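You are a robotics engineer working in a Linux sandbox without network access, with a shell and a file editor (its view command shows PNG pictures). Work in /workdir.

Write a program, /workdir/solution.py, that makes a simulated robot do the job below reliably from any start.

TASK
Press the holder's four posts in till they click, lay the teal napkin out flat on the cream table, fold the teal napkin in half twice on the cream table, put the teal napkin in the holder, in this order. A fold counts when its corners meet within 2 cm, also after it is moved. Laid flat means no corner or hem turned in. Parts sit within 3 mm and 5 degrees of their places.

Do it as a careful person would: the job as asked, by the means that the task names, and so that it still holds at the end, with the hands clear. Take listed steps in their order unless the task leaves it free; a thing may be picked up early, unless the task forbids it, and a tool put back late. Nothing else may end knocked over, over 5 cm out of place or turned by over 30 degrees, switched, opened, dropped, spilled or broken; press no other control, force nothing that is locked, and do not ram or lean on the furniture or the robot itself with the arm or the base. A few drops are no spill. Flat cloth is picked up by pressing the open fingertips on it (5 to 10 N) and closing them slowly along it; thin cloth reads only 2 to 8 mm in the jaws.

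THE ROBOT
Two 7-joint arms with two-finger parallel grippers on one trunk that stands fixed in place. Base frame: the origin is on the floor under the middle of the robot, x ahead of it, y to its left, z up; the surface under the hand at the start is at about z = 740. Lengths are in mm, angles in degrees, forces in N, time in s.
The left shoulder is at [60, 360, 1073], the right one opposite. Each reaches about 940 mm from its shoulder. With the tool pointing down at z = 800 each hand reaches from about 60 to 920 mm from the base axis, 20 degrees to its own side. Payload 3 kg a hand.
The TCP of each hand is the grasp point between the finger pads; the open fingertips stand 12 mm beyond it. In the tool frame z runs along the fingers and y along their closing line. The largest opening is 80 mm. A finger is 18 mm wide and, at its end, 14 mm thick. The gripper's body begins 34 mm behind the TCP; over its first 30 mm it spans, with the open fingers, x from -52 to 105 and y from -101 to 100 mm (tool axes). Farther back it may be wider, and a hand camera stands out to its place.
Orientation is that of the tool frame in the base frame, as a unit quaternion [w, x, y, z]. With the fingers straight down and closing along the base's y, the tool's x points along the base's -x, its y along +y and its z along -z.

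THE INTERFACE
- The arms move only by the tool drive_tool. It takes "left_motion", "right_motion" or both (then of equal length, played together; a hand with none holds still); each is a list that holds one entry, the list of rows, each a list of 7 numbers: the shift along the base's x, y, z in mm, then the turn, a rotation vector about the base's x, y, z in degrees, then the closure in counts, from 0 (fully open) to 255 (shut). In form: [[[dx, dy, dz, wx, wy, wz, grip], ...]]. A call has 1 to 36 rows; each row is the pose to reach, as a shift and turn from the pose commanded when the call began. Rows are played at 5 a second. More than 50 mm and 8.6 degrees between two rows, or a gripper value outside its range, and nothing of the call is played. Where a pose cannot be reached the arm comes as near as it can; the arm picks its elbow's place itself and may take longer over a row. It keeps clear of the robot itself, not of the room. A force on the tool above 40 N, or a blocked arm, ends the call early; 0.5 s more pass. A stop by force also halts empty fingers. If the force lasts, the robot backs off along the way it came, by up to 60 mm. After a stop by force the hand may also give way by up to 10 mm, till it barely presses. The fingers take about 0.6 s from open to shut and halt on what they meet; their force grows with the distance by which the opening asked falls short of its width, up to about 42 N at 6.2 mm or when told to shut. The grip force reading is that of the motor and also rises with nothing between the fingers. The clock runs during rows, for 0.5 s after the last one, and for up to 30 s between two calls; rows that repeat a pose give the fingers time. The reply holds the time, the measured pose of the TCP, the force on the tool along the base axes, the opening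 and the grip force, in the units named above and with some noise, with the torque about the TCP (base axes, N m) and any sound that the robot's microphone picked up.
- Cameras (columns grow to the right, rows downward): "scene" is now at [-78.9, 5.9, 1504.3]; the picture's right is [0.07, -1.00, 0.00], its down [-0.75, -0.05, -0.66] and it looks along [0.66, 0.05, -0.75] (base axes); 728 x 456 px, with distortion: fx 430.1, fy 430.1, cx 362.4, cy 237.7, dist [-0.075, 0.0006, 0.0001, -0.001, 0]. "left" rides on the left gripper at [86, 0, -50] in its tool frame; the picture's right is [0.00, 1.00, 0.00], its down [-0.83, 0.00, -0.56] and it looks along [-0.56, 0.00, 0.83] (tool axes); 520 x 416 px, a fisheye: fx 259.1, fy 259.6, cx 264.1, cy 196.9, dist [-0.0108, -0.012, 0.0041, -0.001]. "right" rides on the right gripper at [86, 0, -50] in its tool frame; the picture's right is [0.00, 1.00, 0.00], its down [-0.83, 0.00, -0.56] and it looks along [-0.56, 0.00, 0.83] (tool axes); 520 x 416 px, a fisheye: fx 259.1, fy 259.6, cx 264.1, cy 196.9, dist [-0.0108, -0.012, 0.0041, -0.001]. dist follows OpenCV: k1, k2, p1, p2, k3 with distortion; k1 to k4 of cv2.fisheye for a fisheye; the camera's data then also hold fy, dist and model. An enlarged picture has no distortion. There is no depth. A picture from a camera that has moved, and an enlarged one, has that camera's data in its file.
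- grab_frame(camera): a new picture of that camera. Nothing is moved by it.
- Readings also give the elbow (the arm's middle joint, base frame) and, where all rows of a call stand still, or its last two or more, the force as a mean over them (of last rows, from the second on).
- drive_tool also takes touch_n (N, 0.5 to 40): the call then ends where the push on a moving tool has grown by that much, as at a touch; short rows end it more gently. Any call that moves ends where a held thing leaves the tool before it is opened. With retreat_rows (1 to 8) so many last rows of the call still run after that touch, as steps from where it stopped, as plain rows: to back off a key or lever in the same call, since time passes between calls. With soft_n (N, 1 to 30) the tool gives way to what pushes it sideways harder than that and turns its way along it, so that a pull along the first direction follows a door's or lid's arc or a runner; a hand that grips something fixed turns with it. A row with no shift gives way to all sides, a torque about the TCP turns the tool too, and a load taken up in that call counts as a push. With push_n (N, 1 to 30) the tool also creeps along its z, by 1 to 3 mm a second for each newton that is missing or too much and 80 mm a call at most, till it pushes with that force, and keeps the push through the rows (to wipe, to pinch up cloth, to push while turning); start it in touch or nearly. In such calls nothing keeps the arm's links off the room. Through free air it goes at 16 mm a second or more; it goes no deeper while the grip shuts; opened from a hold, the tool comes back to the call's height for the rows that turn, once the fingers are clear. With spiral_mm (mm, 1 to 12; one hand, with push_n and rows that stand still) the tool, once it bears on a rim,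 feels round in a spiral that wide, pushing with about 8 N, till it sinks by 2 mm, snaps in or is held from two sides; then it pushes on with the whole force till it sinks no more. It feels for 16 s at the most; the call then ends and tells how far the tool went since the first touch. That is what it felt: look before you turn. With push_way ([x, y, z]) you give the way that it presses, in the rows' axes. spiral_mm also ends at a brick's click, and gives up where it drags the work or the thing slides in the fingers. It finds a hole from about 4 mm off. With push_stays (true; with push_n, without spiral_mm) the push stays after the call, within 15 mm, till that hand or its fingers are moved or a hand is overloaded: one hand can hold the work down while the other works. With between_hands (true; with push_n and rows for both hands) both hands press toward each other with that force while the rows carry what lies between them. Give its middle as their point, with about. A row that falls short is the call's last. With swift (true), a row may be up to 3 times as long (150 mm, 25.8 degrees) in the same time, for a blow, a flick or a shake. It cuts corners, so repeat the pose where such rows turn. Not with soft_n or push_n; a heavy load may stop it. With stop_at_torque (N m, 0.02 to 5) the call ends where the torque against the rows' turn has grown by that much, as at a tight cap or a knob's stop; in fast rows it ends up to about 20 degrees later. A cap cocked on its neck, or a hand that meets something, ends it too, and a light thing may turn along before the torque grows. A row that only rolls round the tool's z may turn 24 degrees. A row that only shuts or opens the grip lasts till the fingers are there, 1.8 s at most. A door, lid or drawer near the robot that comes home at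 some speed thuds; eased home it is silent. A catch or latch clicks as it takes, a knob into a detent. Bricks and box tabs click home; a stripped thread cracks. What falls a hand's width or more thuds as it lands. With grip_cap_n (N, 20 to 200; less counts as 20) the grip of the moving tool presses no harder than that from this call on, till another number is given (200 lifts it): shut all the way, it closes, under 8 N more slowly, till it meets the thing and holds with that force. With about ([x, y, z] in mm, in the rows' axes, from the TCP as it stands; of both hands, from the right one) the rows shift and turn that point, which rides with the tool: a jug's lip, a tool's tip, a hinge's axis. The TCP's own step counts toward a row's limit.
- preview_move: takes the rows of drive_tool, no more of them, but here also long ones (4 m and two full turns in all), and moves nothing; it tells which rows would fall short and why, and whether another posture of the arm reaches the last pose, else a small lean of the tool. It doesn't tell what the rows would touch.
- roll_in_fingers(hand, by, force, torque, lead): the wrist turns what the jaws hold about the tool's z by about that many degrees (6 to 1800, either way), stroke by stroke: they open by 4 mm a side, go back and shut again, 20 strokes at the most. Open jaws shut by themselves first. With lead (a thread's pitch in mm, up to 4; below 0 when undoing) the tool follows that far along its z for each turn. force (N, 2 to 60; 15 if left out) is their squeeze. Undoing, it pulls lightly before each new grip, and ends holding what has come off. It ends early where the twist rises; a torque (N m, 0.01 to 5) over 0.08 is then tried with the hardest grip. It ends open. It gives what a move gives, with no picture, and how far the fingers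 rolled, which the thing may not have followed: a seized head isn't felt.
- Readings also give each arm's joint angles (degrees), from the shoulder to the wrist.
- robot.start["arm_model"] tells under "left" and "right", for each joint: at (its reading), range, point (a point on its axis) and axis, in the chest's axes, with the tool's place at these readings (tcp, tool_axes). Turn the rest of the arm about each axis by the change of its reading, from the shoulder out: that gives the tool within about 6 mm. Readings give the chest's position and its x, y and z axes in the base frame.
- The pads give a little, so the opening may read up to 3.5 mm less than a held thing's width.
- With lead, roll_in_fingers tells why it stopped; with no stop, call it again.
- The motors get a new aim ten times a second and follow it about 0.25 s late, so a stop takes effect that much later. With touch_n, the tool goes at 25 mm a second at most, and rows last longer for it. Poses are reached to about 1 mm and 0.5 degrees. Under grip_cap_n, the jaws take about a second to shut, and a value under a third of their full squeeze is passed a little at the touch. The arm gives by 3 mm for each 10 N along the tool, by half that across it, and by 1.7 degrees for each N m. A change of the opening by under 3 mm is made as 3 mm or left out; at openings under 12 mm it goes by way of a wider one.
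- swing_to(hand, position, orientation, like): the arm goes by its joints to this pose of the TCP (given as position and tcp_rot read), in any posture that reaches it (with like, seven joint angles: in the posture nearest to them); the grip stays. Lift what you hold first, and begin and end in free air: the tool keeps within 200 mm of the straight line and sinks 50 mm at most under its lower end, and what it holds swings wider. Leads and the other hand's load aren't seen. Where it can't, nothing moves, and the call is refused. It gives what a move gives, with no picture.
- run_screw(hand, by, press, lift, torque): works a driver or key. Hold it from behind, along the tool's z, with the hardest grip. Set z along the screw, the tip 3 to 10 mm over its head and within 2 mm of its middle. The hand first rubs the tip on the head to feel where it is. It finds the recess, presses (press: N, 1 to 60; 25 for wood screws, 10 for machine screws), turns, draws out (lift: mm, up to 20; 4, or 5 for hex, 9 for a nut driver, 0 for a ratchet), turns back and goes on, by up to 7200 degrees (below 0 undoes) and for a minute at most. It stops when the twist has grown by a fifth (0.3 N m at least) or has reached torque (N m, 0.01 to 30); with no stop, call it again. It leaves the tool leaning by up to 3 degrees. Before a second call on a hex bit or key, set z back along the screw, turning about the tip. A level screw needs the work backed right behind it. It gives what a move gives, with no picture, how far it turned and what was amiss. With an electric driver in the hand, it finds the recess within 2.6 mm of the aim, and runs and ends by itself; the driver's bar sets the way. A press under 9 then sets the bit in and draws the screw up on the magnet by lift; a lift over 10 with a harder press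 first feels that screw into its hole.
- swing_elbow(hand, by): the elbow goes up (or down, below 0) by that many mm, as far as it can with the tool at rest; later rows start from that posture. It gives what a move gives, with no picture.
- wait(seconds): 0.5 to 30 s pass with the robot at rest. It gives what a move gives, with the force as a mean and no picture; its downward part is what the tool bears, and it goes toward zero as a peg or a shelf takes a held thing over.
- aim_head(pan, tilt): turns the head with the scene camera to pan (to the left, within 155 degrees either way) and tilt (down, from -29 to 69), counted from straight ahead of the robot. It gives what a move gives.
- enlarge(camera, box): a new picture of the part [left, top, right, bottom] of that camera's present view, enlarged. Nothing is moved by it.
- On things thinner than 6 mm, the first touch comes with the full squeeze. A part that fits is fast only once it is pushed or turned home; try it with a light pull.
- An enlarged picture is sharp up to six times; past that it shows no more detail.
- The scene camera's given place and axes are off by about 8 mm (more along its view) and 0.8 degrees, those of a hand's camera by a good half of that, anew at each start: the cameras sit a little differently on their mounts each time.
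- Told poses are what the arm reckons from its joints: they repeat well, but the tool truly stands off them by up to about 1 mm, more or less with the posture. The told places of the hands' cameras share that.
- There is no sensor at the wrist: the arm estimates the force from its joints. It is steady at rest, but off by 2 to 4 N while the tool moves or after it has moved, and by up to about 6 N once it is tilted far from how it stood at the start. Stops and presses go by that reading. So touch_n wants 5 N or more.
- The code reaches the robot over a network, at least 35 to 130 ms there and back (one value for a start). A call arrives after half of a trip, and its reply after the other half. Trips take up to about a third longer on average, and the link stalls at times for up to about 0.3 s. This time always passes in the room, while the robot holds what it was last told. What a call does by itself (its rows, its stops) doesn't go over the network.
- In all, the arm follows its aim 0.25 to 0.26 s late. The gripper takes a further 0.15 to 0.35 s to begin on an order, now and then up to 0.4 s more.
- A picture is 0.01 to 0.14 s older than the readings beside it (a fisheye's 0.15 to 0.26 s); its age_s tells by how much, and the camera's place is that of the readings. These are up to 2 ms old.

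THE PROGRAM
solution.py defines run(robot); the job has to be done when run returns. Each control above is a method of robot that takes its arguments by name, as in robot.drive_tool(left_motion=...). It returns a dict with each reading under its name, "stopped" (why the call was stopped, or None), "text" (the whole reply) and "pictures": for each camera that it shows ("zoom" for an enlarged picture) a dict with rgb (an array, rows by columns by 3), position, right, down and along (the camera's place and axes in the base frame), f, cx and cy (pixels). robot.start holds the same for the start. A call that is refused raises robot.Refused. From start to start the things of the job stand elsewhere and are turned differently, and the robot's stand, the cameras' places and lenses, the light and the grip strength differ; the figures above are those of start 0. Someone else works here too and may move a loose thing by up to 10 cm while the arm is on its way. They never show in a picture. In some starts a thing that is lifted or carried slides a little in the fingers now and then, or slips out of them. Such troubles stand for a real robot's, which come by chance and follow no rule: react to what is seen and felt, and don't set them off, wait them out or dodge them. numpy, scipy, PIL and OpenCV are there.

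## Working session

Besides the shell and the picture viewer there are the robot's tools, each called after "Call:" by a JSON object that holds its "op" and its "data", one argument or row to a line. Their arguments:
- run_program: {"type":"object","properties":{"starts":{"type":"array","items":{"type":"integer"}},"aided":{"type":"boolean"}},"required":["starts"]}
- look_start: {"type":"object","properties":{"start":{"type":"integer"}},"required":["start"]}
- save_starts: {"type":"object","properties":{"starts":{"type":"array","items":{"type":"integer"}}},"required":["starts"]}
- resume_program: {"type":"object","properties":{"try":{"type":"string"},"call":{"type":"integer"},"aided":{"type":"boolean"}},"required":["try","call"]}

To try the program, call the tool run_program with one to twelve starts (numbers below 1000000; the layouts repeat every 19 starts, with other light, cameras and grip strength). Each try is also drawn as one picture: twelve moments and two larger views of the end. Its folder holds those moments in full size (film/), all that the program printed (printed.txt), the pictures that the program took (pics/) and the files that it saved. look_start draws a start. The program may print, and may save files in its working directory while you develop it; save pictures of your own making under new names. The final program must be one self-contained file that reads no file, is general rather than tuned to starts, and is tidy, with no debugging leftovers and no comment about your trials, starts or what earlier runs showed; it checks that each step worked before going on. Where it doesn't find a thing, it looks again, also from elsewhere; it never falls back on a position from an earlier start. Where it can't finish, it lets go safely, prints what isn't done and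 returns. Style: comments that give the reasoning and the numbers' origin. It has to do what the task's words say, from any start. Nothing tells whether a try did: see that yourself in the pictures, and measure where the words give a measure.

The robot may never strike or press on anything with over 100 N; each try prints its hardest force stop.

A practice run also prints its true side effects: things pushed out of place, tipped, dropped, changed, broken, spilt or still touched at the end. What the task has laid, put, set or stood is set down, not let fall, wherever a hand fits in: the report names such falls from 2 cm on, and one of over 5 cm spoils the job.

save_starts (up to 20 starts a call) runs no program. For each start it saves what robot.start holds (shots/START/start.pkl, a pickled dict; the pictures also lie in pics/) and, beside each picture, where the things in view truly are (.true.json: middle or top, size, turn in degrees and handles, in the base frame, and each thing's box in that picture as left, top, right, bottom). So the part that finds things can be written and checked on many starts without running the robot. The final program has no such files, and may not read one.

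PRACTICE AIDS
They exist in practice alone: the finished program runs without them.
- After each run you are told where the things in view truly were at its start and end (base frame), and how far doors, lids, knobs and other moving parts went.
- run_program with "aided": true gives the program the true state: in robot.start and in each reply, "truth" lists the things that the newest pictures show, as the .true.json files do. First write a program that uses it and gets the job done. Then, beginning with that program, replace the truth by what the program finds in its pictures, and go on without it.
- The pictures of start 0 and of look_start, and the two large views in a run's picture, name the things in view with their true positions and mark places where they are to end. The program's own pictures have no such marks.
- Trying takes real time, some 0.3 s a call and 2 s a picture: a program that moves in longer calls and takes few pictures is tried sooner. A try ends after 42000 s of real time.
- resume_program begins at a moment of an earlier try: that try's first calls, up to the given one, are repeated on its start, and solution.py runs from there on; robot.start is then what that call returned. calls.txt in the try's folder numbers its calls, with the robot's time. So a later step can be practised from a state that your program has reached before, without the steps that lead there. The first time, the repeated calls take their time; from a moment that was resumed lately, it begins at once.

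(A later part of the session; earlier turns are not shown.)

```bash
cd /workdir; ls runs/093_start24; grep -n -E " (71[0-9]|79[89]|80[0-3])\.[0-9]" runs/093_start24/calls.txt | cut -c1-120 | head -20; head -3 runs/093_start24/calls.txt | cut -c1-200; cat src/z40.py; sed -n 1,12p src/b_vision.py
```

```text
calls.txt
film
film.png
log.txt
pics
printed.txt
seen.pkl
solution.py
state.pkl
432:432 710.9 s drive_tool
433:433 710.9 s grab_frame
434:434 712.0 s drive_tool
435:435 714.0 s swing_to
436:436 714.1 s grab_frame
437:437 714.2 s enlarge
438:438 714.4 s preview_move
439:439 717.5 s drive_tool
440:440 717.6 s grab_frame
441:441 717.6 s grab_frame
442:442 718.8 s drive_tool
485:485 799.5 s swing_to
486:486 799.5 s grab_frame
487:487 799.6 s enlarge
488:488 799.8 s preview_move
489:489 803.0 s drive_tool
490:490 803.0 s grab_frame
491:491 803.1 s grab_frame
1 1.6 s swing_to
2 3.7 s swing_to
3 4.9 s aim_head
def run(robot):
    room=Room(robot); restore(room); room.in_block=[1,2,3]; n=Napkin(room); o=n.see('s0')
    if o.width>230:
        n.fold_first(o); probe(n.hands,'after'); o=n.see('f1'); log('misfit',n.strip_misfit(o))
    for k in range(3):
        if o.width<230 and o.length>300: n.fold_second(o); probe(n.hands,'after'); o=n.see('f2'); log('misfit',n.square_misfit(o))
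    if o.length<240: n.put_in_holder(o)
# ---- The things, as measured on them ----
TABLE_SIZE = (690.0, 990.0)
COUNTER_GAP = 20.0      # walls touch the table's left and far edges; a higher counter stands so far off the right one
HOLDER_SIDE, HOLDER_Z = 270.0, 758.0
HOLES = 121.0 * np.array([[1, 0], [0, 1], [-1, 0], [0, -1]])   # one in the middle of each side
HOLE_RADIUS = 7.3
BLOCK_SIZE, BLOCK_Z = (200.0, 40.0), 758.0
SEATS = np.array([[-75.0, 0], [-25, 0], [25, 0], [75, 0]])     # the posts' places in the block
POST_RADIUS, POST_LENGTH, POST_FOOT_Z = 7.0, 69.0, 744.0       # block and holder take 14 mm of it
BALL_RADIUS = 7.6                                              # a post ends in a ball at its top
POST_SEEN = 0.35                                               # posts score 0.5 to 0.8, bare table under 0.2
# The cameras' mount errors by the description: degrees, then mm, most along the view.
```

```bash
cd /workdir; cat > src/z45.py <<'E'
def peek(n,hand,k,tag,home):
    rig=n.rig; rig.go({hand:rig.pose(hand).moved(25*UP)},speed=60); rig.go({hand:home},rest=1)
    keep(n.room,'corner',n.room.look(hand),hand); C=corners(rig); out=unit(C[k,:2]-C[:,:2].mean(0))
    log(tag,C[k],'out',round((C[k,:2]-P0[0])@out,1),'t',rig.now['time_s']); return C[k]
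P0=[]
def run(robot):
    room=Room(robot); restore(room); room.in_block=[]; n=Napkin(room); H=n.hands; rig=n.rig; o=n.see('s0'); k=3
    C=corners(rig); out=unit(C[k,:2]-C[:,:2].mean(0)); place=C[k,:2]; P0.append(place)
    hand,way=H.stroke(place,out); home=way[0].at_height(TRAVEL_Z); room.travel(hand,home,opening=0.0); H.pinches={hand:None}
    c=peek(n,hand,k,'start',home)
    def over(c,end=4.):
        P=lambda s,g: Pose(at(c[:2]+s*out,TOUCH_Z+g),way[0].yaw)
        rig.go({hand:P(-30,12)},speed=100); rig.follow({hand:[P(-30,8),P(end,8),P(end,1.2)]},speed=25,rest=1)
        rig.look(hand); log('   under finger',corners(rig)[k],rig.pose(hand).p,rig.force(hand))
    over(c); c=peek(n,hand,k,'short',home)
    over(c); rig.wait(25); c=peek(n,hand,k,'25 s',home)
    rig.wait(20); c=peek(n,hand,k,'later',home)
    over(c); H.press(10,[hand]); c=peek(n,hand,k,'10 N',home)
    over(c); H.press(10,[hand]); rig.wait(15); c=peek(n,hand,k,'10 N 15 s',home)
    over(c,-2); H.press(28,[hand]); rig.wait(10); c=peek(n,hand,k,'28 N 10 s',home)
    rig.wait(20); c=peek(n,hand,k,'later',home)
E
python3 src/build.py z45.py state=093_start24
```

```text
2483 lines
```

Call:
{"op": "resume_program", "data": {
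  "try": "093_start24",
  "call": 487,
  "aided": true
}}

```text
start 24: the program ran to its end; ended at 949 s after 50 calls; force stops 1, the hardest at 46 N; side effects: none; picture: runs/094_start24/film.png
truly, at the start (base frame, mm): napkin holder middle [602.0, -277.0, 749.0], turned 7.0 degrees; beech post middle [330.0, 329.0, 778.0], turned -54.0 degrees; beech post middle [370.0, 358.0, 778.0], turned -54.0 degrees; beech post middle [411.0, 387.0, 778.0], turned -54.0 degrees; beech post middle [452.0, 417.0, 778.0], turned -54.0 degrees; teal napkin middle [506.0, 133.0, 764.0], its own corners [[424.0, 162.0, 741.0], [468.0, 17.0, 742.0], [467.0, 158.0, 798.0], [529.0, 254.0, 741.0]], 18% lying open; cream table top [620.0, 20.0, 740.0], turned -90.0 degrees; holder top [602.0, -277.0, 758.0], turned 7.0 degrees; drilled block middle [391.0, 373.0, 749.0], turned -54.0 degrees
truly, at the end (base frame, mm): napkin holder middle [744.0, -338.0, 749.0], turned -4.0 degrees; beech post middle [622.0, -329.0, 779.0], turned -169.0 degrees; beech post middle [865.0, -348.0, 779.0], turned -150.0 degrees; beech post middle [735.0, -460.0, 779.0], turned -163.0 degrees; beech post middle [753.0, -217.0, 779.0], turned 112.0 degrees; teal napkin middle [701.0, 72.0, 742.0], its own corners [[526.0, -111.0, 741.0], [824.0, -106.0, 752.0], [810.0, 251.0, 742.0], [531.0, 249.0, 753.0]], 88% lying open; cream table top [620.0, 20.0, 740.0], turned -90.0 degrees; holder top [744.0, -338.0, 758.0], turned -4.0 degrees; drilled block middle [390.0, 374.0, 749.0], turned -55.0 degrees; drink can ring pull middle [553.0, -623.0, 1024.0], turned to -0.0 degrees (shut 0.0, open 100.0); drink can middle [548.0, -620.0, 968.0], turned -120.0 degrees
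truly, parts that move: drink can ring pull turns from 0 (shut) to 100 (open) degrees: -0 at the start, -0 to -0 on the way, -0 at the end
```

```bash
cd /workdir; cat runs/094_start24/log.txt | cut -c1-200; python3 /tmp/cor.py 8 094_start24 3
```

```text
SEE s0 [696.  71.  90.] 369 338 fill 0.949 cell 0.48 area 118 C 2 | open 0.88 top 756 hems 298 357 280 361 diag 460 462 z [741 752 742 754] t 800
start [530. 250. 754.] out 0.0 t 805.4
   under finger [525. 254. 740.] [527.9 253.2 753.7] [-0.4  1.   3.1]
short [530. 249. 753.] out -0.8 t 813.7
   under finger [525. 254. 740.] [528.3 252.2 753.9] [0.  0.3 0.7]
25 s [530. 249. 753.] out -0.8 t 847.4
later [530. 249. 753.] out -0.8 t 870.3
   under finger [525. 254. 740.] [527.  252.2 753.5] [-0.5 -0.4  2.7]
10 N [531. 249. 753.] out -1.4 t 880.0
   under finger [525. 254. 740.] [528.5 252.6 753.3] [-0.4  0.3  5.3]
10 N 15 s [531. 249. 753.] out -1.4 t 905.5
   under finger [526. 254. 740.] [532.3 247.3 753.6] [1.2 0.9 2.5]
28 N 10 s [531. 249. 753.] out -1.4 t 925.6
later [531. 249. 753.] out -1.4 t 948.5
```

View /workdir/v/a.png

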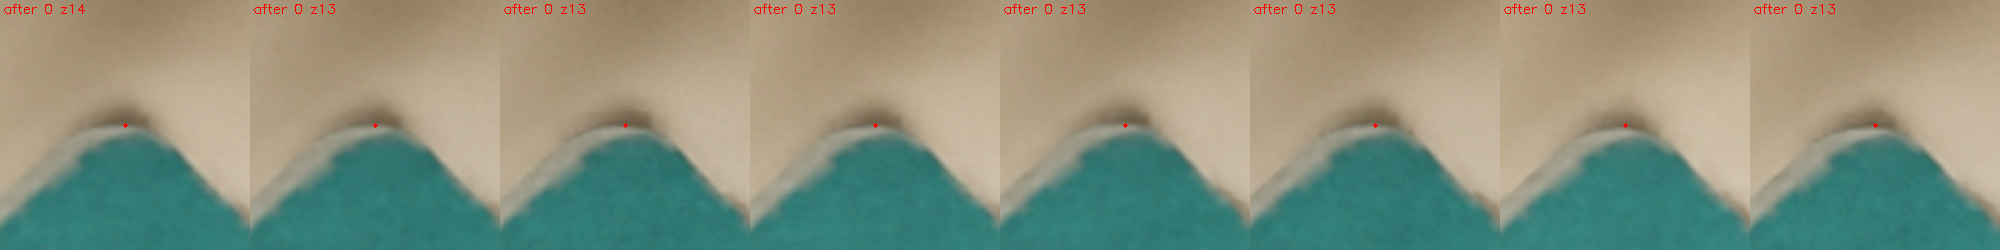

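```bash
cd /workdir; python3 /tmp/top.py 7 260 093_start20:3,5,7,9,11,13,14 093_start32:15,17,19,21,23,25,27 093_start36:12,14,16,18,20,22,24 093_start36:44,46,48,50,52,54,56 093_start30:13,14,16,18,20,22,24
```

```text
(no output)
```

View /workdir/v/a.png

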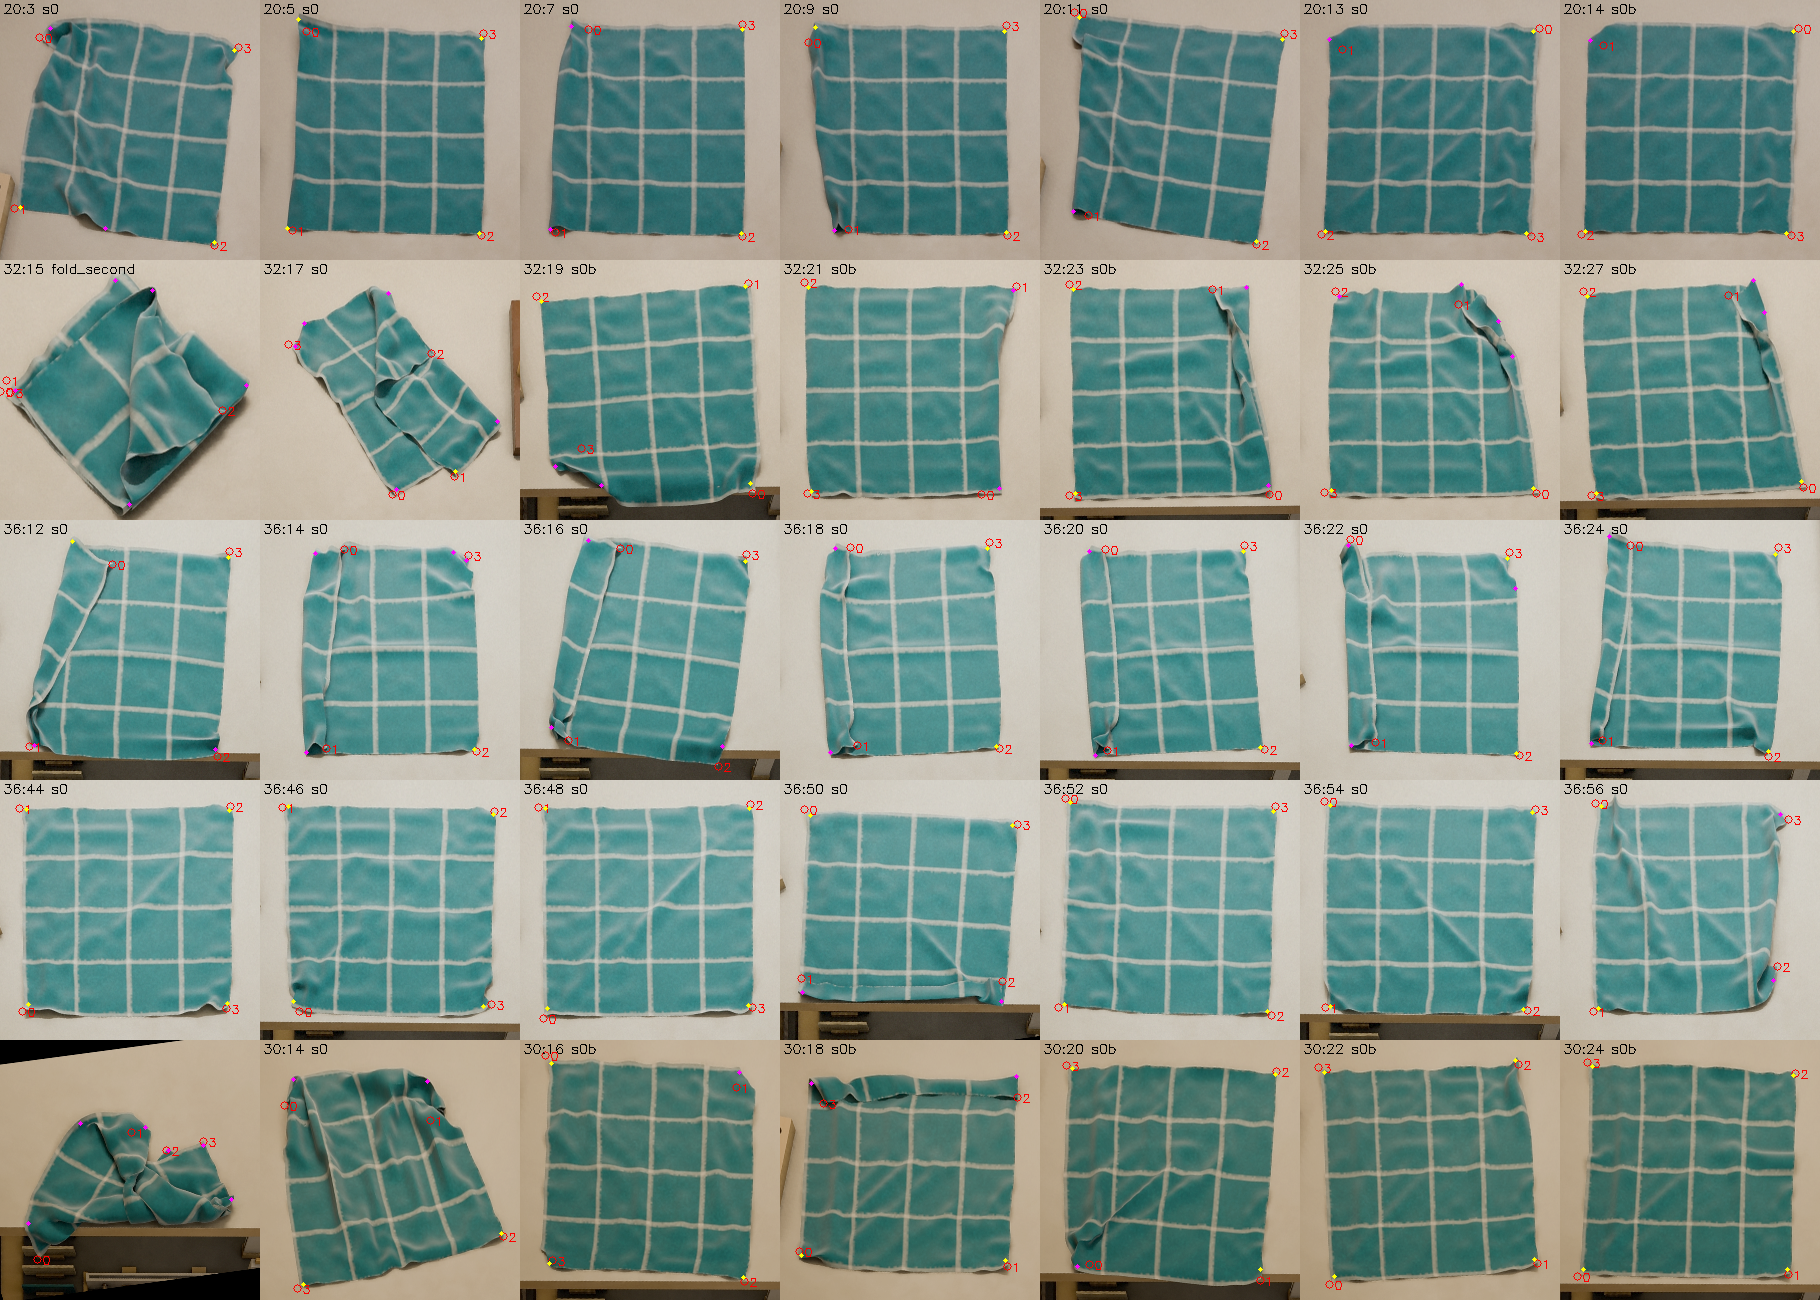

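```bash
cd /workdir; for s in 19 20 21 32 35 36; do echo "=== $s"; grep -n -B7 -A3 -m1 "blocked" runs/093_start$s/log.txt | cut -c1-330; done
```

```text
=== 19
130-
131-SEE s0 [572.  94. -14.] 342 258 fill 0.713 cell 0.01 area 63 C 0 | open 0.51 top 770 hems 320 165 237 221 diag 402 257 z [749 741 747 741] t 670
132- move tips 1 {'left': array([456, 226]), 'right': array([711, 117])}
133-  shift left [-4.5  0. ] 0.8
134-  shift right [-3.   1.5] 0.91
135-  pinch <[451.6 226.6 752.9] yaw -140 lean [-4.6 -3.9]> <[708.5 119.3 753.9] yaw 229 lean [ 9.8 11.4]> off [ 1.5 -0.   0.4] [ 2.   0.3 -0. ] F [12.2  7.3] w [3.0, 2.3] t 697.7
136-      ELBOW [38.9, 488.0, 1373.1] <[ 431.7  264.1 1020. ] yaw -170 lean [0.3 0. ]> [56.1, -32.6, -41.1, 151.4, -25.1, 56.8, -135.9]
137:      stop: stopped in row 13 (left hand): the arm was blocked (forearm on something outside); the commanded pose is now t {'left': <[ 431.7  264.1 1020. ] yaw -170 lean [0.3 0. ]>, 'right': <[ 595.8   55.4 1023.1] yaw 199 lean [0.2 0.2]>}
138-  short {'left': <[ 431.7  264.1 1020. ] yaw -170 lean [0.3 0. ]>, 'right': <[ 595.8   55.4 1023.1] yaw 199 lean [0.2 0.2]>} []
139-      ELBOW [19.1, 432.1, 1389.0] <[ 432.7  264.3 1019.8] yaw -170 lean [ 0.2 -0.1]> [37.4, -27.1, -22.9, 152.2, -12.8, 53.5, -145.6]
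140-      ELBOW [-0.9, 470.0, 1374.1] <[ 433.8  275.8 1106.6] yaw -206 lean [ 0.1 -0. ]> [43.7, -34.8, -27.0, 143.2, -16.2, 69.3, -179.0]
=== 20
122-
123-SEE s0 [522.  80. -33.] 346 264 fill 0.809 cell 0.0 area 74 C 1 | open 0.58 top 768 hems 201 182 111 304 diag 306 253 z [741 743 741 746] t 581
124- move tips 1 {'left': array([457, 210]), 'right': array([694,  97])}
125-  shift left [-6.  0.] 0.79
126-  shift right [0. 0.] 0.88
127-  pinch <[451.3 210.3 752.9] yaw -142 lean [-4.7 -3.7]> <[694.2  97.8 752.9] yaw 227 lean [4.1 4.4]> off [ 1.5 -0.   0.1] [1.6 0.1 0. ] F [7.1 5.8] w [1.9, 1.9] t 608.9
128-      ELBOW [48.8, 437.9, 1389.9] <[434.6 238.1 998.2] yaw -162 lean [ 0.1 -0.1]> [48.7, -24.3, -31.3, 152.1, -16.1, 50.0, -132.0]
129:      stop: stopped in row 10 (left hand): the arm was blocked (forearm on something outside); the commanded pose is now t {'left': <[434.6 238.1 998.2] yaw -162 lean [ 0.1 -0.1]>, 'right': <[ 624.5   52.8 1000.9] yaw 207 lean [0.4 0.7]>}
130-  short {'left': <[434.6 238.1 998.2] yaw -162 lean [ 0.1 -0.1]>, 'right': <[ 624.5   52.8 1000.9] yaw 207 lean [0.4 0.7]>} []
131-      ELBOW [39.0, 412.1, 1394.8] <[434.9 238.2 997.9] yaw -162 lean [ 0.1 -0.2]> [37.6, -22.3, -19.9, 152.4, -9.7, 48.9, -136.9]
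132-      ELBOW [6.9, 427.0, 1388.0] <[ 432.4  257.4 1053.4] yaw -186 lean [-0.1  0.6]> [34.4, -28.5, -17.9, 148.6, -10.4, 59.5, -161.8]
=== 21
104-
105-SEE s0 [559. 209. -88.] 370 243 fill 0.58 cell 0.01 area 52 C 0 | open 0.43 top 785 hems 252 259 330 246 diag 368 72 z [753 741 755 743] t 488
106- move tips 1 {'left': array([462, 361]), 'right': array([626, 173])}
107-  shift left [-3.  3.] 0.82
108-  shift right [-4.5  3. ] 0.7
109-  pinch <[459.9 364.2 752.9] yaw -153 lean [-5.4 -2.7]> <[622.1 176.9 752.9] yaw 214 lean [4.9 3.4]> off [1.9 0.1 0. ] [1.7 0.1 0. ] F [7. 7.] w [2.0, 2.2] t 521.3
110-      ELBOW [-5.0, 474.9, 1372.1] <[ 438.3  321.2 1074.3] yaw -186 lean [-0.1  0.7]> [41.2, -35.1, -31.9, 146.9, -20.3, 65.6, -162.6]
111:      stop: stopped in row 13 (left hand): the arm was blocked (forearm on something outside); the commanded pose is now t {'left': <[ 438.3  321.2 1074.3] yaw -186 lean [-0.1  0.7]>, 'right': <[ 474.8   76.5 1075.6] yaw 182 lean [ 0.5 -0.1]>}
112-  short {'left': <[ 438.3  321.2 1074.3] yaw -186 lean [-0.1  0.7]>, 'right': <[ 474.8   76.5 1075.6] yaw 182 lean [ 0.5 -0.1]>} []
113-      stop: stopped in row 8 (left hand): the force on the tool changed by as much as was asked; the commanded pose now li {'left': <[ 435.7  318.2 1107.3] yaw -194 lean [-0.1 -0.1]>, 'right': <[ 434.8   45.2 1107.6] yaw 173 lean [-0.1  0.3]>}
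114-  taut 248 266 [-4.1  2.4] [-1.2  0.8]
=== 32
549-  short {'left': <[563.3  85.7 771.5] yaw 3 lean [0.1 0.1]>, 'right': <[764.    7.9 807. ] yaw 35 lean [9.7 5.9]>} ['left hand out of reach, approached as far as the arm can: row 1 (row 1: the arm would meet the other arm; short by 18.0 mm and 1.0 degrees)']
550-      ELBOW [352.9, 450.0, 1185.0] <[563.6  85.6 771.7] yaw 3 lean [0.1 0.1]> [-30.6, 62.2, 60.7, 114.6, -72.7, 54.0, 74.3]
551-  short {'left': <[563.6  85.6 771.7] yaw 3 lean [0.1 0.1]>, 'right': <[763.6   8.5 821.3] yaw 35 lean [9.7 5.9]>} ['left hand out of reach, approached as far as the arm can: row 1 (row 1: the arm would meet the other arm; short by 19.0 mm and 1.0 degrees)']
552-      ELBOW [352.9, 450.0, 1185.9] <[563.8  85.9 773.6] yaw 3 lean [0.2 0. ]> [-30.8, 62.0, 60.8, 114.8, -72.6, 54.0, 74.2]
553-  short {'left': <[563.8  85.9 773.6] yaw 3 lean [0.2 0. ]>, 'right': <[762.8   8.8 834.4] yaw 35 lean [9.4 6. ]>} ['left hand out of reach, approached as far as the arm can: row 1 (row 1: the arm would meet the other arm; short by 18.0 mm and 1.0 degrees)']
554-  hang 213 [2.0, 1.8] | open 0.23 top 833 hems 255 163 248 146 diag 393 121 z [739 741 741 752]
555-      ELBOW [351.0, 453.8, 1186.9] <[560.   85.6 779. ] yaw 2 lean [0.2 0. ]> [-31.6, 62.0, 61.9, 115.5, -72.7, 54.6, 73.0]
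556:      stop: stopped in row 2 (left hand): the arm was blocked (forearm on something outside); the commanded pose is now th {'left': <[560.   85.6 779. ] yaw 2 lean [0.2 0. ]>, 'right': <[756.4   8.8 841.4] yaw 34 lean [9.5 5.9]>}
557-  short {'left': <[560.   85.6 779. ] yaw 2 lean [0.2 0. ]>, 'right': <[756.4   8.8 841.4] yaw 34 lean [9.5 5.9]>} []
558-      ELBOW [156.9, 448.0, 1372.1] <[442.4 139.9 974.8] yaw -44 lean [-4.9  1.1]> [-78.5, 24.2, 108.7, 141.1, -26.1, 55.1, 5.2]
559-      stop: stopped in row 12 (left hand): the arm was blocked (forearm on something outside); the commanded pose is now t {'left': <[442.4 139.9 974.8] yaw -44 lean [-4.9  1.1]>, 'right': <[515.5 -19.2 997.7] yaw -10 lean [-1.7 -2.4]>}
=== 35
198-  slide: holder [ 750.7 -323.2    5.6] goal [ 750. -335.    0.] [([752.0, -324.0, 749.0], 0, -85.0)] t 827.4
199-lane 97 near 223 between -176 322
200-SEE s0 [503. 178.  10.] 219 133 fill 0.639 cell 0.0 area 19 C 0 | open 0.14 top 797 hems 100 80 48 54 diag 38 78 z [741 741 755 779] t 827
201- move tip 1 {'left': array([452, 197])}
202-  shift left [-21. -15.] 0.57
203-  pinch <[431.7 182.2 752.9] yaw -170 lean [-5.9 -1. ]> off [ 5.3 -0.4 -0.2] F [6.1] w [2.9] t 852.8
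204-      ELBOW [26.2, 432.2, 1390.1] <[ 426.3  211.3 1049.6] yaw -184 lean [0.2 0.6]> [43.6, -27.0, -20.3, 147.7, -11.4, 58.4, -152.5]
205:      stop: stopped in row 10 (left hand): the arm was blocked; the commanded pose is now the measured one {'left': <[ 426.3  211.3 1049.6] yaw -184 lean [0.2 0.6]>}
206-  short {'left': <[ 426.3  211.3 1049.6] yaw -184 lean [0.2 0.6]>} []
207-      ELBOW [26.2, 432.2, 1390.1] <[ 426.2  211.3 1049.8] yaw -184 lean [0.2 0.6]> [43.7, -27.0, -20.4, 147.7, -11.4, 58.4, -152.5]
208-      ELBOW [19.1, 440.2, 1387.0] <[ 426.5  215.7 1069.3] yaw -187 lean [0.1 0.6]> [43.9, -28.8, -20.7, 146.0, -11.7, 61.8, -155.6]
=== 36
381-  shift left [-6.  -1.5] 0.95
382-  shift right [-1.5 -1.5] 0.97
383-  end left [-6.  -1.5] [  1.9 -12.7] [(1, 0, 5)]
384-  end right [-1.5 -1.5] [-3.2 -2.5] [(2, 0, 1)]
385-  pinch <[423.3 188.4 752.9] yaw 5 lean [-6.  -0.5]> <[ 444.9 -106.1  752. ] yaw 5 lean [0. 0.]> off [1.9 0.1 0.1] [ 1.4  0.1 -0.1] F [6.9 5.5] w [2.2, 2.2] t 2091.6
386-  @held 251 [2.2, 2.2] [[355, 83, -28], [4, 17, -20], [-3, -253, -30], [367, -287, -24]]
387-      ELBOW [105.0, 438.9, 1387.1] <[468.4 207.9 988.5] yaw -7 lean [-0.1  0.1]> [73.6, -20.3, -53.1, 145.0, -21.4, 49.7, 29.9]
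388:      stop: stopped in row 9 (left hand): the arm was blocked (forearm on something outside); the commanded pose is now th {'left': <[468.4 207.9 988.5] yaw -7 lean [-0.1  0.1]>, 'right': <[436.2 -38.1 989.9] yaw -7 lean [ 0.2 -0. ]>}
389-  short {'left': <[468.4 207.9 988.5] yaw -7 lean [-0.1  0.1]>, 'right': <[436.2 -38.1 989.9] yaw -7 lean [ 0.2 -0. ]>} []
390-      ELBOW [96.0, 416.9, 1393.1] <[468.3 207.6 988.7] yaw -7 lean [-0.1  0.1]> [64.0, -17.1, -43.7, 145.4, -15.8, 48.3, 25.8]
391-      ELBOW [105.9, 439.0, 1386.2] <[468.8 208.6 987.4] yaw -7 lean [-0.2  0.4]> [73.9, -20.3, -53.5, 145.0, -21.7, 49.7, 30.0]
```

```bash
cd /workdir; grep -n -A45 " move tips 1" runs/093_start32/log.txt | tail -48 | cut -c1-300; cat /tmp/elb.py; python3 - <<'E'
import pickle
s=pickle.load(open('/workdir/shots/0/start.pkl','rb')) if __import__('os').path.exists('/workdir/shots/0/start.pkl') else None
print(s['arm_model'] if s else 'none')
E
```

```text
487-  lying right (array([-18.4,  23.2]), [(1, 3, 8)])
--
541: move tips 1 {'left': array([564,  81]), 'right': array([778,  -6])}
542-  shift left [-1.5  4.5] 0.86
543-  shift right [-13.5  13.5] 0.84
544-      ELBOW [354.1, 450.0, 1184.0] <[562.5  86.  770.2] yaw 3 lean [-0.   0.1]> [-30.6, 62.3, 60.5, 114.6, -72.8, 54.0, 74.3]
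545-  pinch <[562.9  86.3 752. ] yaw 3 lean [0. 0.]> <[764.8   7.4 753.6] yaw 35 lean [9.8 6.9]> off [ 2.1  0.5 -0.4] [3.4 0.  0.4] F [5.2 7.5] w [2.0, 1.8] t 3065.4
546-      ELBOW [354.1, 450.0, 1184.0] <[562.7  86.  770.1] yaw 3 lean [-0.   0.1]> [-30.6, 62.3, 60.5, 114.7, -72.8, 54.0, 74.3]
547-  short {'left': <[562.7  86.  770.1] yaw 3 lean [-0.   0.1]>, 'right': <[763.7   6.8 789. ] yaw 35 lean [9.6 6.4]>} ['left hand out of reach, approached as far as the arm can: row 1 (row 1: the arm would meet the other arm; short by 19.0 mm and 1.0 degrees)']
548-      ELBOW [354.1, 450.0, 1184.0] <[563.3  85.7 771.5] yaw 3 lean [0.1 0.1]> [-30.6, 62.2, 60.6, 114.6, -72.6, 54.1, 74.3]
549-  short {'left': <[563.3  85.7 771.5] yaw 3 lean [0.1 0.1]>, 'right': <[764.    7.9 807. ] yaw 35 lean [9.7 5.9]>} ['left hand out of reach, approached as far as the arm can: row 1 (row 1: the arm would meet the other arm; short by 18.0 mm and 1.0 degrees)']
550-      ELBOW [352.9, 450.0, 1185.0] <[563.6  85.6 771.7] yaw 3 lean [0.1 0.1]> [-30.6, 62.2, 60.7, 114.6, -72.7, 54.0, 74.3]
551-  short {'left': <[563.6  85.6 771.7] yaw 3 lean [0.1 0.1]>, 'right': <[763.6   8.5 821.3] yaw 35 lean [9.7 5.9]>} ['left hand out of reach, approached as far as the arm can: row 1 (row 1: the arm would meet the other arm; short by 19.0 mm and 1.0 degrees)']
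552-      ELBOW [352.9, 450.0, 1185.9] <[563.8  85.9 773.6] yaw 3 lean [0.2 0. ]> [-30.8, 62.0, 60.8, 114.8, -72.6, 54.0, 74.2]
553-  short {'left': <[563.8  85.9 773.6] yaw 3 lean [0.2 0. ]>, 'right': <[762.8   8.8 834.4] yaw 35 lean [9.4 6. ]>} ['left hand out of reach, approached as far as the arm can: row 1 (row 1: the arm would meet the other arm; short by 18.0 mm and 1.0 degrees)']
554-  hang 213 [2.0, 1.8] | open 0.23 top 833 hems 255 163 248 146 diag 393 121 z [739 741 741 752]
555-      ELBOW [351.0, 453.8, 1186.9] <[560.   85.6 779. ] yaw 2 lean [0.2 0. ]> [-31.6, 62.0, 61.9, 115.5, -72.7, 54.6, 73.0]
556-      stop: stopped in row 2 (left hand): the arm was blocked (forearm on something outside); the commanded pose is now th {'left': <[560.   85.6 779. ] yaw 2 lean [0.2 0. ]>, 'right': <[756.4   8.8 841.4] yaw 34 lean [9.5 5.9]>}
557-  short {'left': <[560.   85.6 779. ] yaw 2 lean [0.2 0. ]>, 'right': <[756.4   8.8 841.4] yaw 34 lean [9.5 5.9]>} []
558-      ELBOW [156.9, 448.0, 1372.1] <[442.4 139.9 974.8] yaw -44 lean [-4.9  1.1]> [-78.5, 24.2, 108.7, 141.1, -26.1, 55.1, 5.2]
559-      stop: stopped in row 12 (left hand): the arm was blocked (forearm on something outside); the commanded pose is now t {'left': <[442.4 139.9 974.8] yaw -44 lean [-4.9  1.1]>, 'right': <[515.5 -19.2 997.7] yaw -10 lean [-1.7 -2.4]>}
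560-  short {'left': <[442.4 139.9 974.8] yaw -44 lean [-4.9  1.1]>, 'right': <[515.5 -19.2 997.7] yaw -10 lean [-1.7 -2.4]>} []
561-      ELBOW [158.1, 447.9, 1371.9] <[445.7 140.5 973.6] yaw -44 lean [-4.6  0.5]> [-78.4, 24.1, 108.1, 141.1, -25.9, 54.2, 5.1]
562-      ELBOW [158.1, 447.9, 1371.9] <[444.2 139.9 974.4] yaw -44 lean [-4.8  0.7]> [-78.6, 24.2, 108.4, 141.2, -26.0, 54.6, 4.9]
563-      stop: stopped in row 2 (left hand): the arm was blocked (forearm on something outside); the commanded pose is now th {'left': <[444.2 139.9 974.4] yaw -44 lean [-4.8  0.7]>, 'right': <[512.5 -20.3 998.8] yaw -10 lean [-1.9 -2.7]>}
564-  short {'left': <[444.2 139.9 974.4] yaw -44 lean [-4.8  0.7]>, 'right': <[512.5 -20.3 998.8] yaw -10 lean [-1.9 -2.7]>} []
565-      ELBOW [56.1, 433.9, 1391.0] <[ 400.6  171.3 1050.8] yaw -63 lean [-7.8  1.9]> [-123.3, 24.5, 153.2, 143.0, -8.9, 67.1, -25.8]
566-      stop: stopped in row 6 (left hand): the arm was blocked (forearm on something outside); the commanded pose is now th {'left': <[ 400.6  171.3 1050.8] yaw -63 lean [-7.8  1.9]>, 'right': <[ 417.9  -31.3 1060.1] yaw -29 lean [-6.3 -5.8]>}
567-  short {'left': <[ 400.6  171.3 1050.8] yaw -63 lean [-7.8  1.9]>, 'right': <[ 417.9  -31.3 1060.1] yaw -29 lean [-6.3 -5.8]>} []
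568-      ELBOW [56.1, 433.9, 1391.0] <[ 400.6  171.1 1050.7] yaw -63 lean [-7.7  1.9]> [-123.2, 24.5, 153.1, 143.0, -8.9, 67.0, -25.8]
569-  set down {'left': <[ 400.6  171.1 1050.7] yaw -63 lean [-7.7  1.9]>, 'right': <[ 417.8  -31.4 1060. ] yaw -29 lean [-6.3 -5.8]>}
570-      ELBOW [64.0, 445.0, 1387.9] <[ 400.9  170.9 1049.8] yaw -63 lean [-7.8  1.8]> [-118.1, 25.6, 148.3, 143.0, -11.2, 67.3, -23.9]
571-      stop: stopped in row 1 (left hand): the arm was blocked (forearm on something outside); the commanded pose is now th {'left': <[ 400.9  170.9 1049.8] yaw -63 lean [-7.8  1.8]>, 'right': <[ 417.8  -31.6 1060.1] yaw -29 lean [-6.3 -5.8]>}
572-  short {'left': <[ 400.9  170.9 1049.8] yaw -63 lean [-7.8  1.8]>, 'right': <[ 417.8  -31.6 1060.1] yaw -29 lean [-6.3 -5.8]>} []
573-      ELBOW [46.0, 417.0, 1394.1] <[ 401.1  171.3 1049.9] yaw -63 lean [-7.7  1.9]> [-131.3, 23.0, 160.6, 143.2, -5.5, 66.5, -28.9]
574-      ELBOW [55.9, 431.9, 1392.0] <[ 401.5  171.8 1048.8] yaw -63 lean [-7.7  1.9]> [-123.9, 24.1, 153.6, 143.1, -8.6, 66.7, -26.3]
575-      stop: stopped in row 1 (left hand): the arm was blocked (forearm on something outside); the commanded pose is now th {'left': <[ 401.5  171.8 1048.8] yaw -63 lean [-7.7  1.9]>, 'right': <[ 418.   -31.2 1059.9] yaw -29 lean [-6.3 -5.8]>}
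576-  short {'left': <[ 401.5  171.8 1048.8] yaw -63 lean [-7.7  1.9]>, 'right': <[ 418.   -31.2 1059.9] yaw -29 lean [-6.3 -5.8]>} []
577-      ELBOW [55.9, 431.9, 1392.0] <[ 401.4  171.7 1048.9] yaw -63 lean [-7.8  1.8]> [-123.9, 24.1, 153.6, 143.1, -8.6, 66.7, -26.3]
578-      ELBOW [65.1, 444.0, 1388.0] <[ 402.2  172.  1048.1] yaw -62 lean [-7.8  2. ]> [-117.8, 25.4, 147.9, 142.9, -11.5, 67.2, -23.7]
579-      stop: stopped in row 1 (left hand): the arm was blocked (forearm on something outside); the commanded pose is now th {'left': <[ 402.2  172.  1048.1] yaw -62 lean [-7.8  2. ]>, 'right': <[ 418.   -31.1 1059.9] yaw -29 lean [-6.3 -5.8]>}
580-  short {'left': <[ 402.2  172.  1048.1] yaw -62 lean [-7.8  2. ]>, 'right': <[ 418.   -31.1 1059.9] yaw -29 lean [-6.3 -5.8]>} []
581-      ELBOW [52.1, 423.0, 1393.0] <[ 402.3  172.3 1047.7] yaw -62 lean [-7.7  2.1]> [-127.8, 23.2, 157.2, 143.1, -7.1, 66.4, -27.5]
582-      ELBOW [65.9, 445.0, 1388.1] <[ 402.5  172.3 1047.2] yaw -62 lean [-7.8  2.2]> [-117.3, 25.4, 147.4, 143.0, -11.8, 67.1, -23.6]
583-      stop: stopped in row 1 (left hand): the arm was blocked (forearm on something outside); the commanded pose is now th {'left': <[ 402.5  172.3 1047.2] yaw -62 lean [-7.8  2.2]>, 'right': <[ 417.8  -31.5 1059.9] yaw -29 lean [-6.3 -5.8]>}
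584-  short {'left': <[ 402.5  172.3 1047.2] yaw -62 lean [-7.8  2.2]>, 'right': <[ 417.8  -31.5 1059.9] yaw -29 lean [-6.3 -5.8]>} []
585-      ELBOW [54.0, 425.1, 1393.1] <[ 402.7  172.6 1047.1] yaw -62 lean [-7.7  2.1]> [-126.5, 23.4, 155.9, 143.2, -7.7, 66.3, -27.1]
586-      ELBOW [54.0, 425.1, 1393.1] <[ 402.7  172.6 1047.1] yaw -62 lean [-7.7  2.1]> [-126.5, 23.4, 155.8, 143.2, -7.7, 66.3, -27.1]
import sys,re,glob; sys.path.insert(0,'/tmp')
from off import *
seen=set()
for f in sorted(glob.glob(sys.argv[1])):
    for l in open(f):
        if 'ELBOW' not in l: continue
        v=[float(x) for x in re.findall(r'-?\d+\.?\d*',l)]
        e,p,yaw,lean,j=np.array(v[:3]),np.array(v[3:6]),v[6],v[7:9],v[9:]
        if e[1]<float(sys.argv[2]): continue
        key=tuple((p/40).round())
        if key in seen: continue
        seen.add(key); P=m.Pose(p,yaw,lean); w=m.wrist_of('left',P); me=m.elbow_of('left',w)
        r=(me-m.SHOULDER['left'])[:2]@m.unit((w-m.SHOULDER['left'])[:2])
        print(f.split('/')[-2],e.astype(int),p.astype(int),int(yaw),np.round(lean),'model',me.astype(int),'tcp-az',int(360+r*np.sin(np.radians(m.bearing('left',p)))),'j1,j3',j[0],j[2],'ok' if m.reaches('left',P) else 'NO')
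{'left': {'at': [-5.38, -28.71, 3.57, 158.27, 2.25, 50.47, -3.71], 'range': [[-164.0, 164.0], [-99.0, 99.0], [-164.0, 164.0], [6.0, 174.0], [-164.0, 164.0], [-33.0, 179.0], [-209.0, 119.0]], 'point': [[60.0, 360.0, 0.0], [60.0, 360.0, 0.0], [-91.1, 345.8, 277.2], [-18.8, 347.4, 316.7], [329.2, 366.5, 135.5], [329.2, 366.5, 135.5], [416.9, 372.1, 28.4]], 'axis': [[0.0, 0.0, -1.0], [-0.0938, 0.9956, 0.0], [0.4783, 0.0451, -0.8771], [-0.0392, 0.9988, 0.0299], [-0.7691, -0.0493, 0.6373], [-0.0643, 0.9979, -0.0004], [0.001, 0.0004, 1.0]], 'slides': [False, False, False, False, False, False, False], 'tcp': [416.8, 372.1, -71.6], 'tool_axes': [[-1.0, 0.0005, 0.001], [0.0005, 1.0, -0.0004], [-0.001, -0.0004, -1.0]]}, 'right': {'at': [23.24, 29.64, 3.73, 80.28, -1.95, 70.14, 27.2], 'range': [[-164.0, 164.0], [-99.0, 99.0], [-164.0, 164.0], [6.0, 174.0], [-164.0, 164.0], [-33.0, 179.0], [-209.0, 119.0]], 'point': [[60.0, -360.0, 0.0], [60.0, -360.0, 0.0], [203.6, -298.3, 274.6], [267.2, -265.2, 233.9], [614.8, -90.0, 181.0], [614.8, -90.0, 181.0], [693.1, -49.9, 74.0]], 'axis': [[0.0, 0.0, 1.0], [-0.3946, 0.9188, 0.0], [0.4545, 0.1952, 0.8691], [-0.4458, 0.8946, 0.0322], [0.8368, 0.4293, -0.3398], [-0.4564, 0.8898, 0.0002], [-0.0001, 0.0001, -1.0]], 'slides': [False, False, False, False, False, False, False], 'tcp': [693.1, -49.9, -26.0], 'tool_axes': [[-1.0, 0.0008, 0.0001], [0.0008, 1.0, 0.0001], [-0.0001, 0.0001, -1.0]]}}
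```

```bash
cd /workdir; cat /tmp/off.py | head -40; cat > /tmp/ik.py <<'E'
import pickle,numpy as np,sys
sys.path.insert(0,'/workdir/src')
from dev import load_mod
m=load_mod()
from scipy.spatial.transform import Rotation as R
AM=pickle.load(open('/workdir/shots/0/start.pkl','rb'))['arm_model']
def fk(hand,q):
    a=AM[hand]; Rm=np.eye(3); t=np.zeros(3); P=[];A=[]
    for p,ax,q0,qq in zip(a['point'],a['axis'],a['at'],q):
        p=Rm@np.array(p)+t; ax=Rm@np.array(ax); P.append(p); A.append(ax)
        r=R.from_rotvec(ax*np.radians(qq-q0)).as_matrix(); Rm=r@Rm; t=r@(t-p)+p
    tcp=Rm@np.array(a['tcp'])+t; rot=Rm@np.array(a['tool_axes']).T
    J=np.array([np.r_[np.cross(ax,tcp-p)/1000,ax] for p,ax in zip(P,A)]).T
    return tcp+[0,0,1073],rot,J,P[3]+[0,0,1073]
def step(hand,q,pose,gain=0.,rest=None,W=np.ones(7)):
    for i in range(30):
        p,rot,J,e=fk(hand,q); err=np.r_[(pose.p-p)/1000,R.from_matrix(pose.rot@rot.T).as_rotvec()]
        if np.abs(err).max()<1e-5: break
        Jp=W[:,None]*np.linalg.pinv(J*W); d=Jp@err
        if gain and i<1: d=d+(np.eye(7)-Jp@J)@(gain*np.radians(rest-q))
        q=q+np.degrees(d)
    return q
def go(hand,q,a,b,**k):
    n=int(max(m.dist(a.p,b.p)/40,abs(a.yaw-b.yaw)/7,1))+1
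    for t in np.linspace(0,1,n+1)[1:]: q=step(hand,q,a.blend(b,t),**k)
    return q
if __name__=='__main__':
  P=m.Pose
  cases={'19':(P([451.6,226.6,753],-140,[-4.6,-3.9]),P([451,226,952],-140),P([431.7,264,1020],-170),[56.1,-32.6,-41.1]),
  '20':(P([451.3,210,753],-142,[-4.6,-3.9]),P([451,210,952],-142),P([434.6,238,998],-162),[48.7,-24.3,-31.3]),
  '21':(P([460,364,753],-153,[-5.4,-2.7]),P([460,364,952],-153),P([438,321,1074],-186),[41.2,-35.1,-31.9]),
  '35':(P([432,182,753],-170,[-5.9,-1]),P([432,182,952],-170),P([426,211,1050],-184),[43.6,-27,-20.3]),
  '36':(P([423,188,753],5,[-6,-.5]),P([440,188,952],5),P([468,208,988],-7),[73.6,-20.3,-53.1])}
  for gain,rest in ((0,None),(.05,np.array([0,0,0,90,0,73,-45.])),(.2,np.array([0,0,0,90,0,73,-45.]))):
   for k,(pin,up,stop,true) in cases.items():
    q=step('left',np.array(m.PARK_JOINTS,float),m.PARK['left']); a=m.PARK['left']; end=pin.at_height(920); s=''
    way=[P(a.blend(end,x).p,a.blend(end,y).yaw,a.blend(end,y).lean) for x,y in ((.3,.5),(.6,1),(1,1))]+[pin,up,stop]
    for b in way: q=go('left',q,a,b,gain=gain,rest=rest); a=b; s+=str(q[:3].round())
    print(gain,k,s,true,fk('left',q)[3].round())
E
python3 /tmp/ik.py
```

```text
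import sys,pickle,numpy as np
sys.path.insert(0,'/workdir/src')
from dev import load_mod
m=load_mod()
def room_for(run):
    s=pickle.load(open(f'/workdir/runs/{run}/state.pkl','rb'))
    r=m.Room.__new__(m.Room); r.__dict__.update(s); r.in_block=[]
    class R:
        def pose(self,h): return m.PARK[h]
        def can_follow(self,w): return True
    r.rig=R(); return r
0 19 [ 16. -32. -11.][ 33. -26. -23.][ 40.  -7. -23.][ 35.  24. -12.][ 51. -14. -33.][ 50. -30. -35.] [56.1, -32.6, -41.1] [  31.  468. 1380.]
0 20 [ 17. -32. -11.][ 34. -26. -23.][ 42.  -6. -22.][ 36.  24. -11.][ 52. -13. -32.][ 51. -25. -33.] [48.7, -24.3, -31.3] [  51.  442. 1389.]
0 21 [ 16. -32. -16.][ 32. -28. -33.][ 38. -10. -40.][ 31.  25. -24.][ 47. -21. -50.][ 51. -40. -41.] [41.2, -35.1, -31.9] [   6.  514. 1356.]
0 35 [ 20. -33. -12.][ 41. -27. -25.][ 49.  -6. -25.][ 44.  24. -14.][ 57. -14. -33.][ 55. -30. -32.] [43.6, -27, -20.3] [  41.  463. 1382.]
0 36 [  1. -32.   4.][  4. -26.   9.][ 7. -8. 18.][10. 23. 12.][  5. -12.  20.][  5. -13.  16.] [73.6, -20.3, -53.1] [  64.  337. 1399.]
0.05 19 [ 12. -32.  -7.][ 25. -25. -16.][ 30.  -6. -12.][21. 23. -0.][ 25. -12.  -6.][ 26. -26. -11.] [56.1, -32.6, -41.1] [  10.  402. 1393.]
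0.05 20 [ 12. -32.  -7.][ 26. -25. -15.][ 31.  -6. -11.][22. 23.  1.][ 26. -11.  -5.][ 26. -21.  -8.] [48.7, -24.3, -31.3] [  30.  387. 1397.]
0.05 21 [ 11. -31. -12.][ 23. -26. -25.][ 25.  -8. -27.][ 15.  23. -11.][ 18. -15. -19.][ 25. -31. -17.] [41.2, -35.1, -31.9] [ -18.  423. 1384.]
0.05 35 [ 15. -32.  -8.][ 32. -25. -17.][ 36.  -6. -12.][28. 23. -1.][ 27. -12.  -2.][ 28. -26.  -5.] [43.6, -27, -20.3] [   9.  396. 1394.]
0.05 36 [ -0. -32.   5.][  1. -26.  12.][ 4. -8. 21.][10. 23. 12.][  8. -12.  16.][  8. -13.  13.] [73.6, -20.3, -53.1] [  66.  341. 1399.]
0.2 19 [  7. -32.  -3.][ 21. -25. -12.][24. -6. -6.][ 9. 23.  9.][  5. -12.  14.][ 19. -25.  -5.] [56.1, -32.6, -41.1] [   5.  386. 1394.]
0.2 20 [  8. -32.  -3.][ 22. -24. -11.][25. -6. -5.][10. 24. 10.][  5. -12.  16.][ 15. -21.   3.] [48.7, -24.3, -31.3] [  23.  365. 1398.]
0.2 21 [  6. -31.  -8.][ 19. -25. -20.][ 19.  -8. -20.][-1. 22.  1.][ -4. -14.   4.][ 18. -30. -11.] [41.2, -35.1, -31.9] [ -21.  404. 1386.]
0.2 35 [ 10. -32.  -4.][ 28. -25. -13.][30. -6. -6.][14. 23.  9.][  6. -13.  20.][ 18. -25.   4.] [43.6, -27, -20.3] [   0.  374. 1394.]
0.2 36 [ -3. -33.   7.][ -2. -26.  15.][ 2. -8. 23.][15. 22.  9.][ 16. -12.   8.][ 12. -13.   9.] [73.6, -20.3, -53.1] [  67.  346. 1399.]
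```

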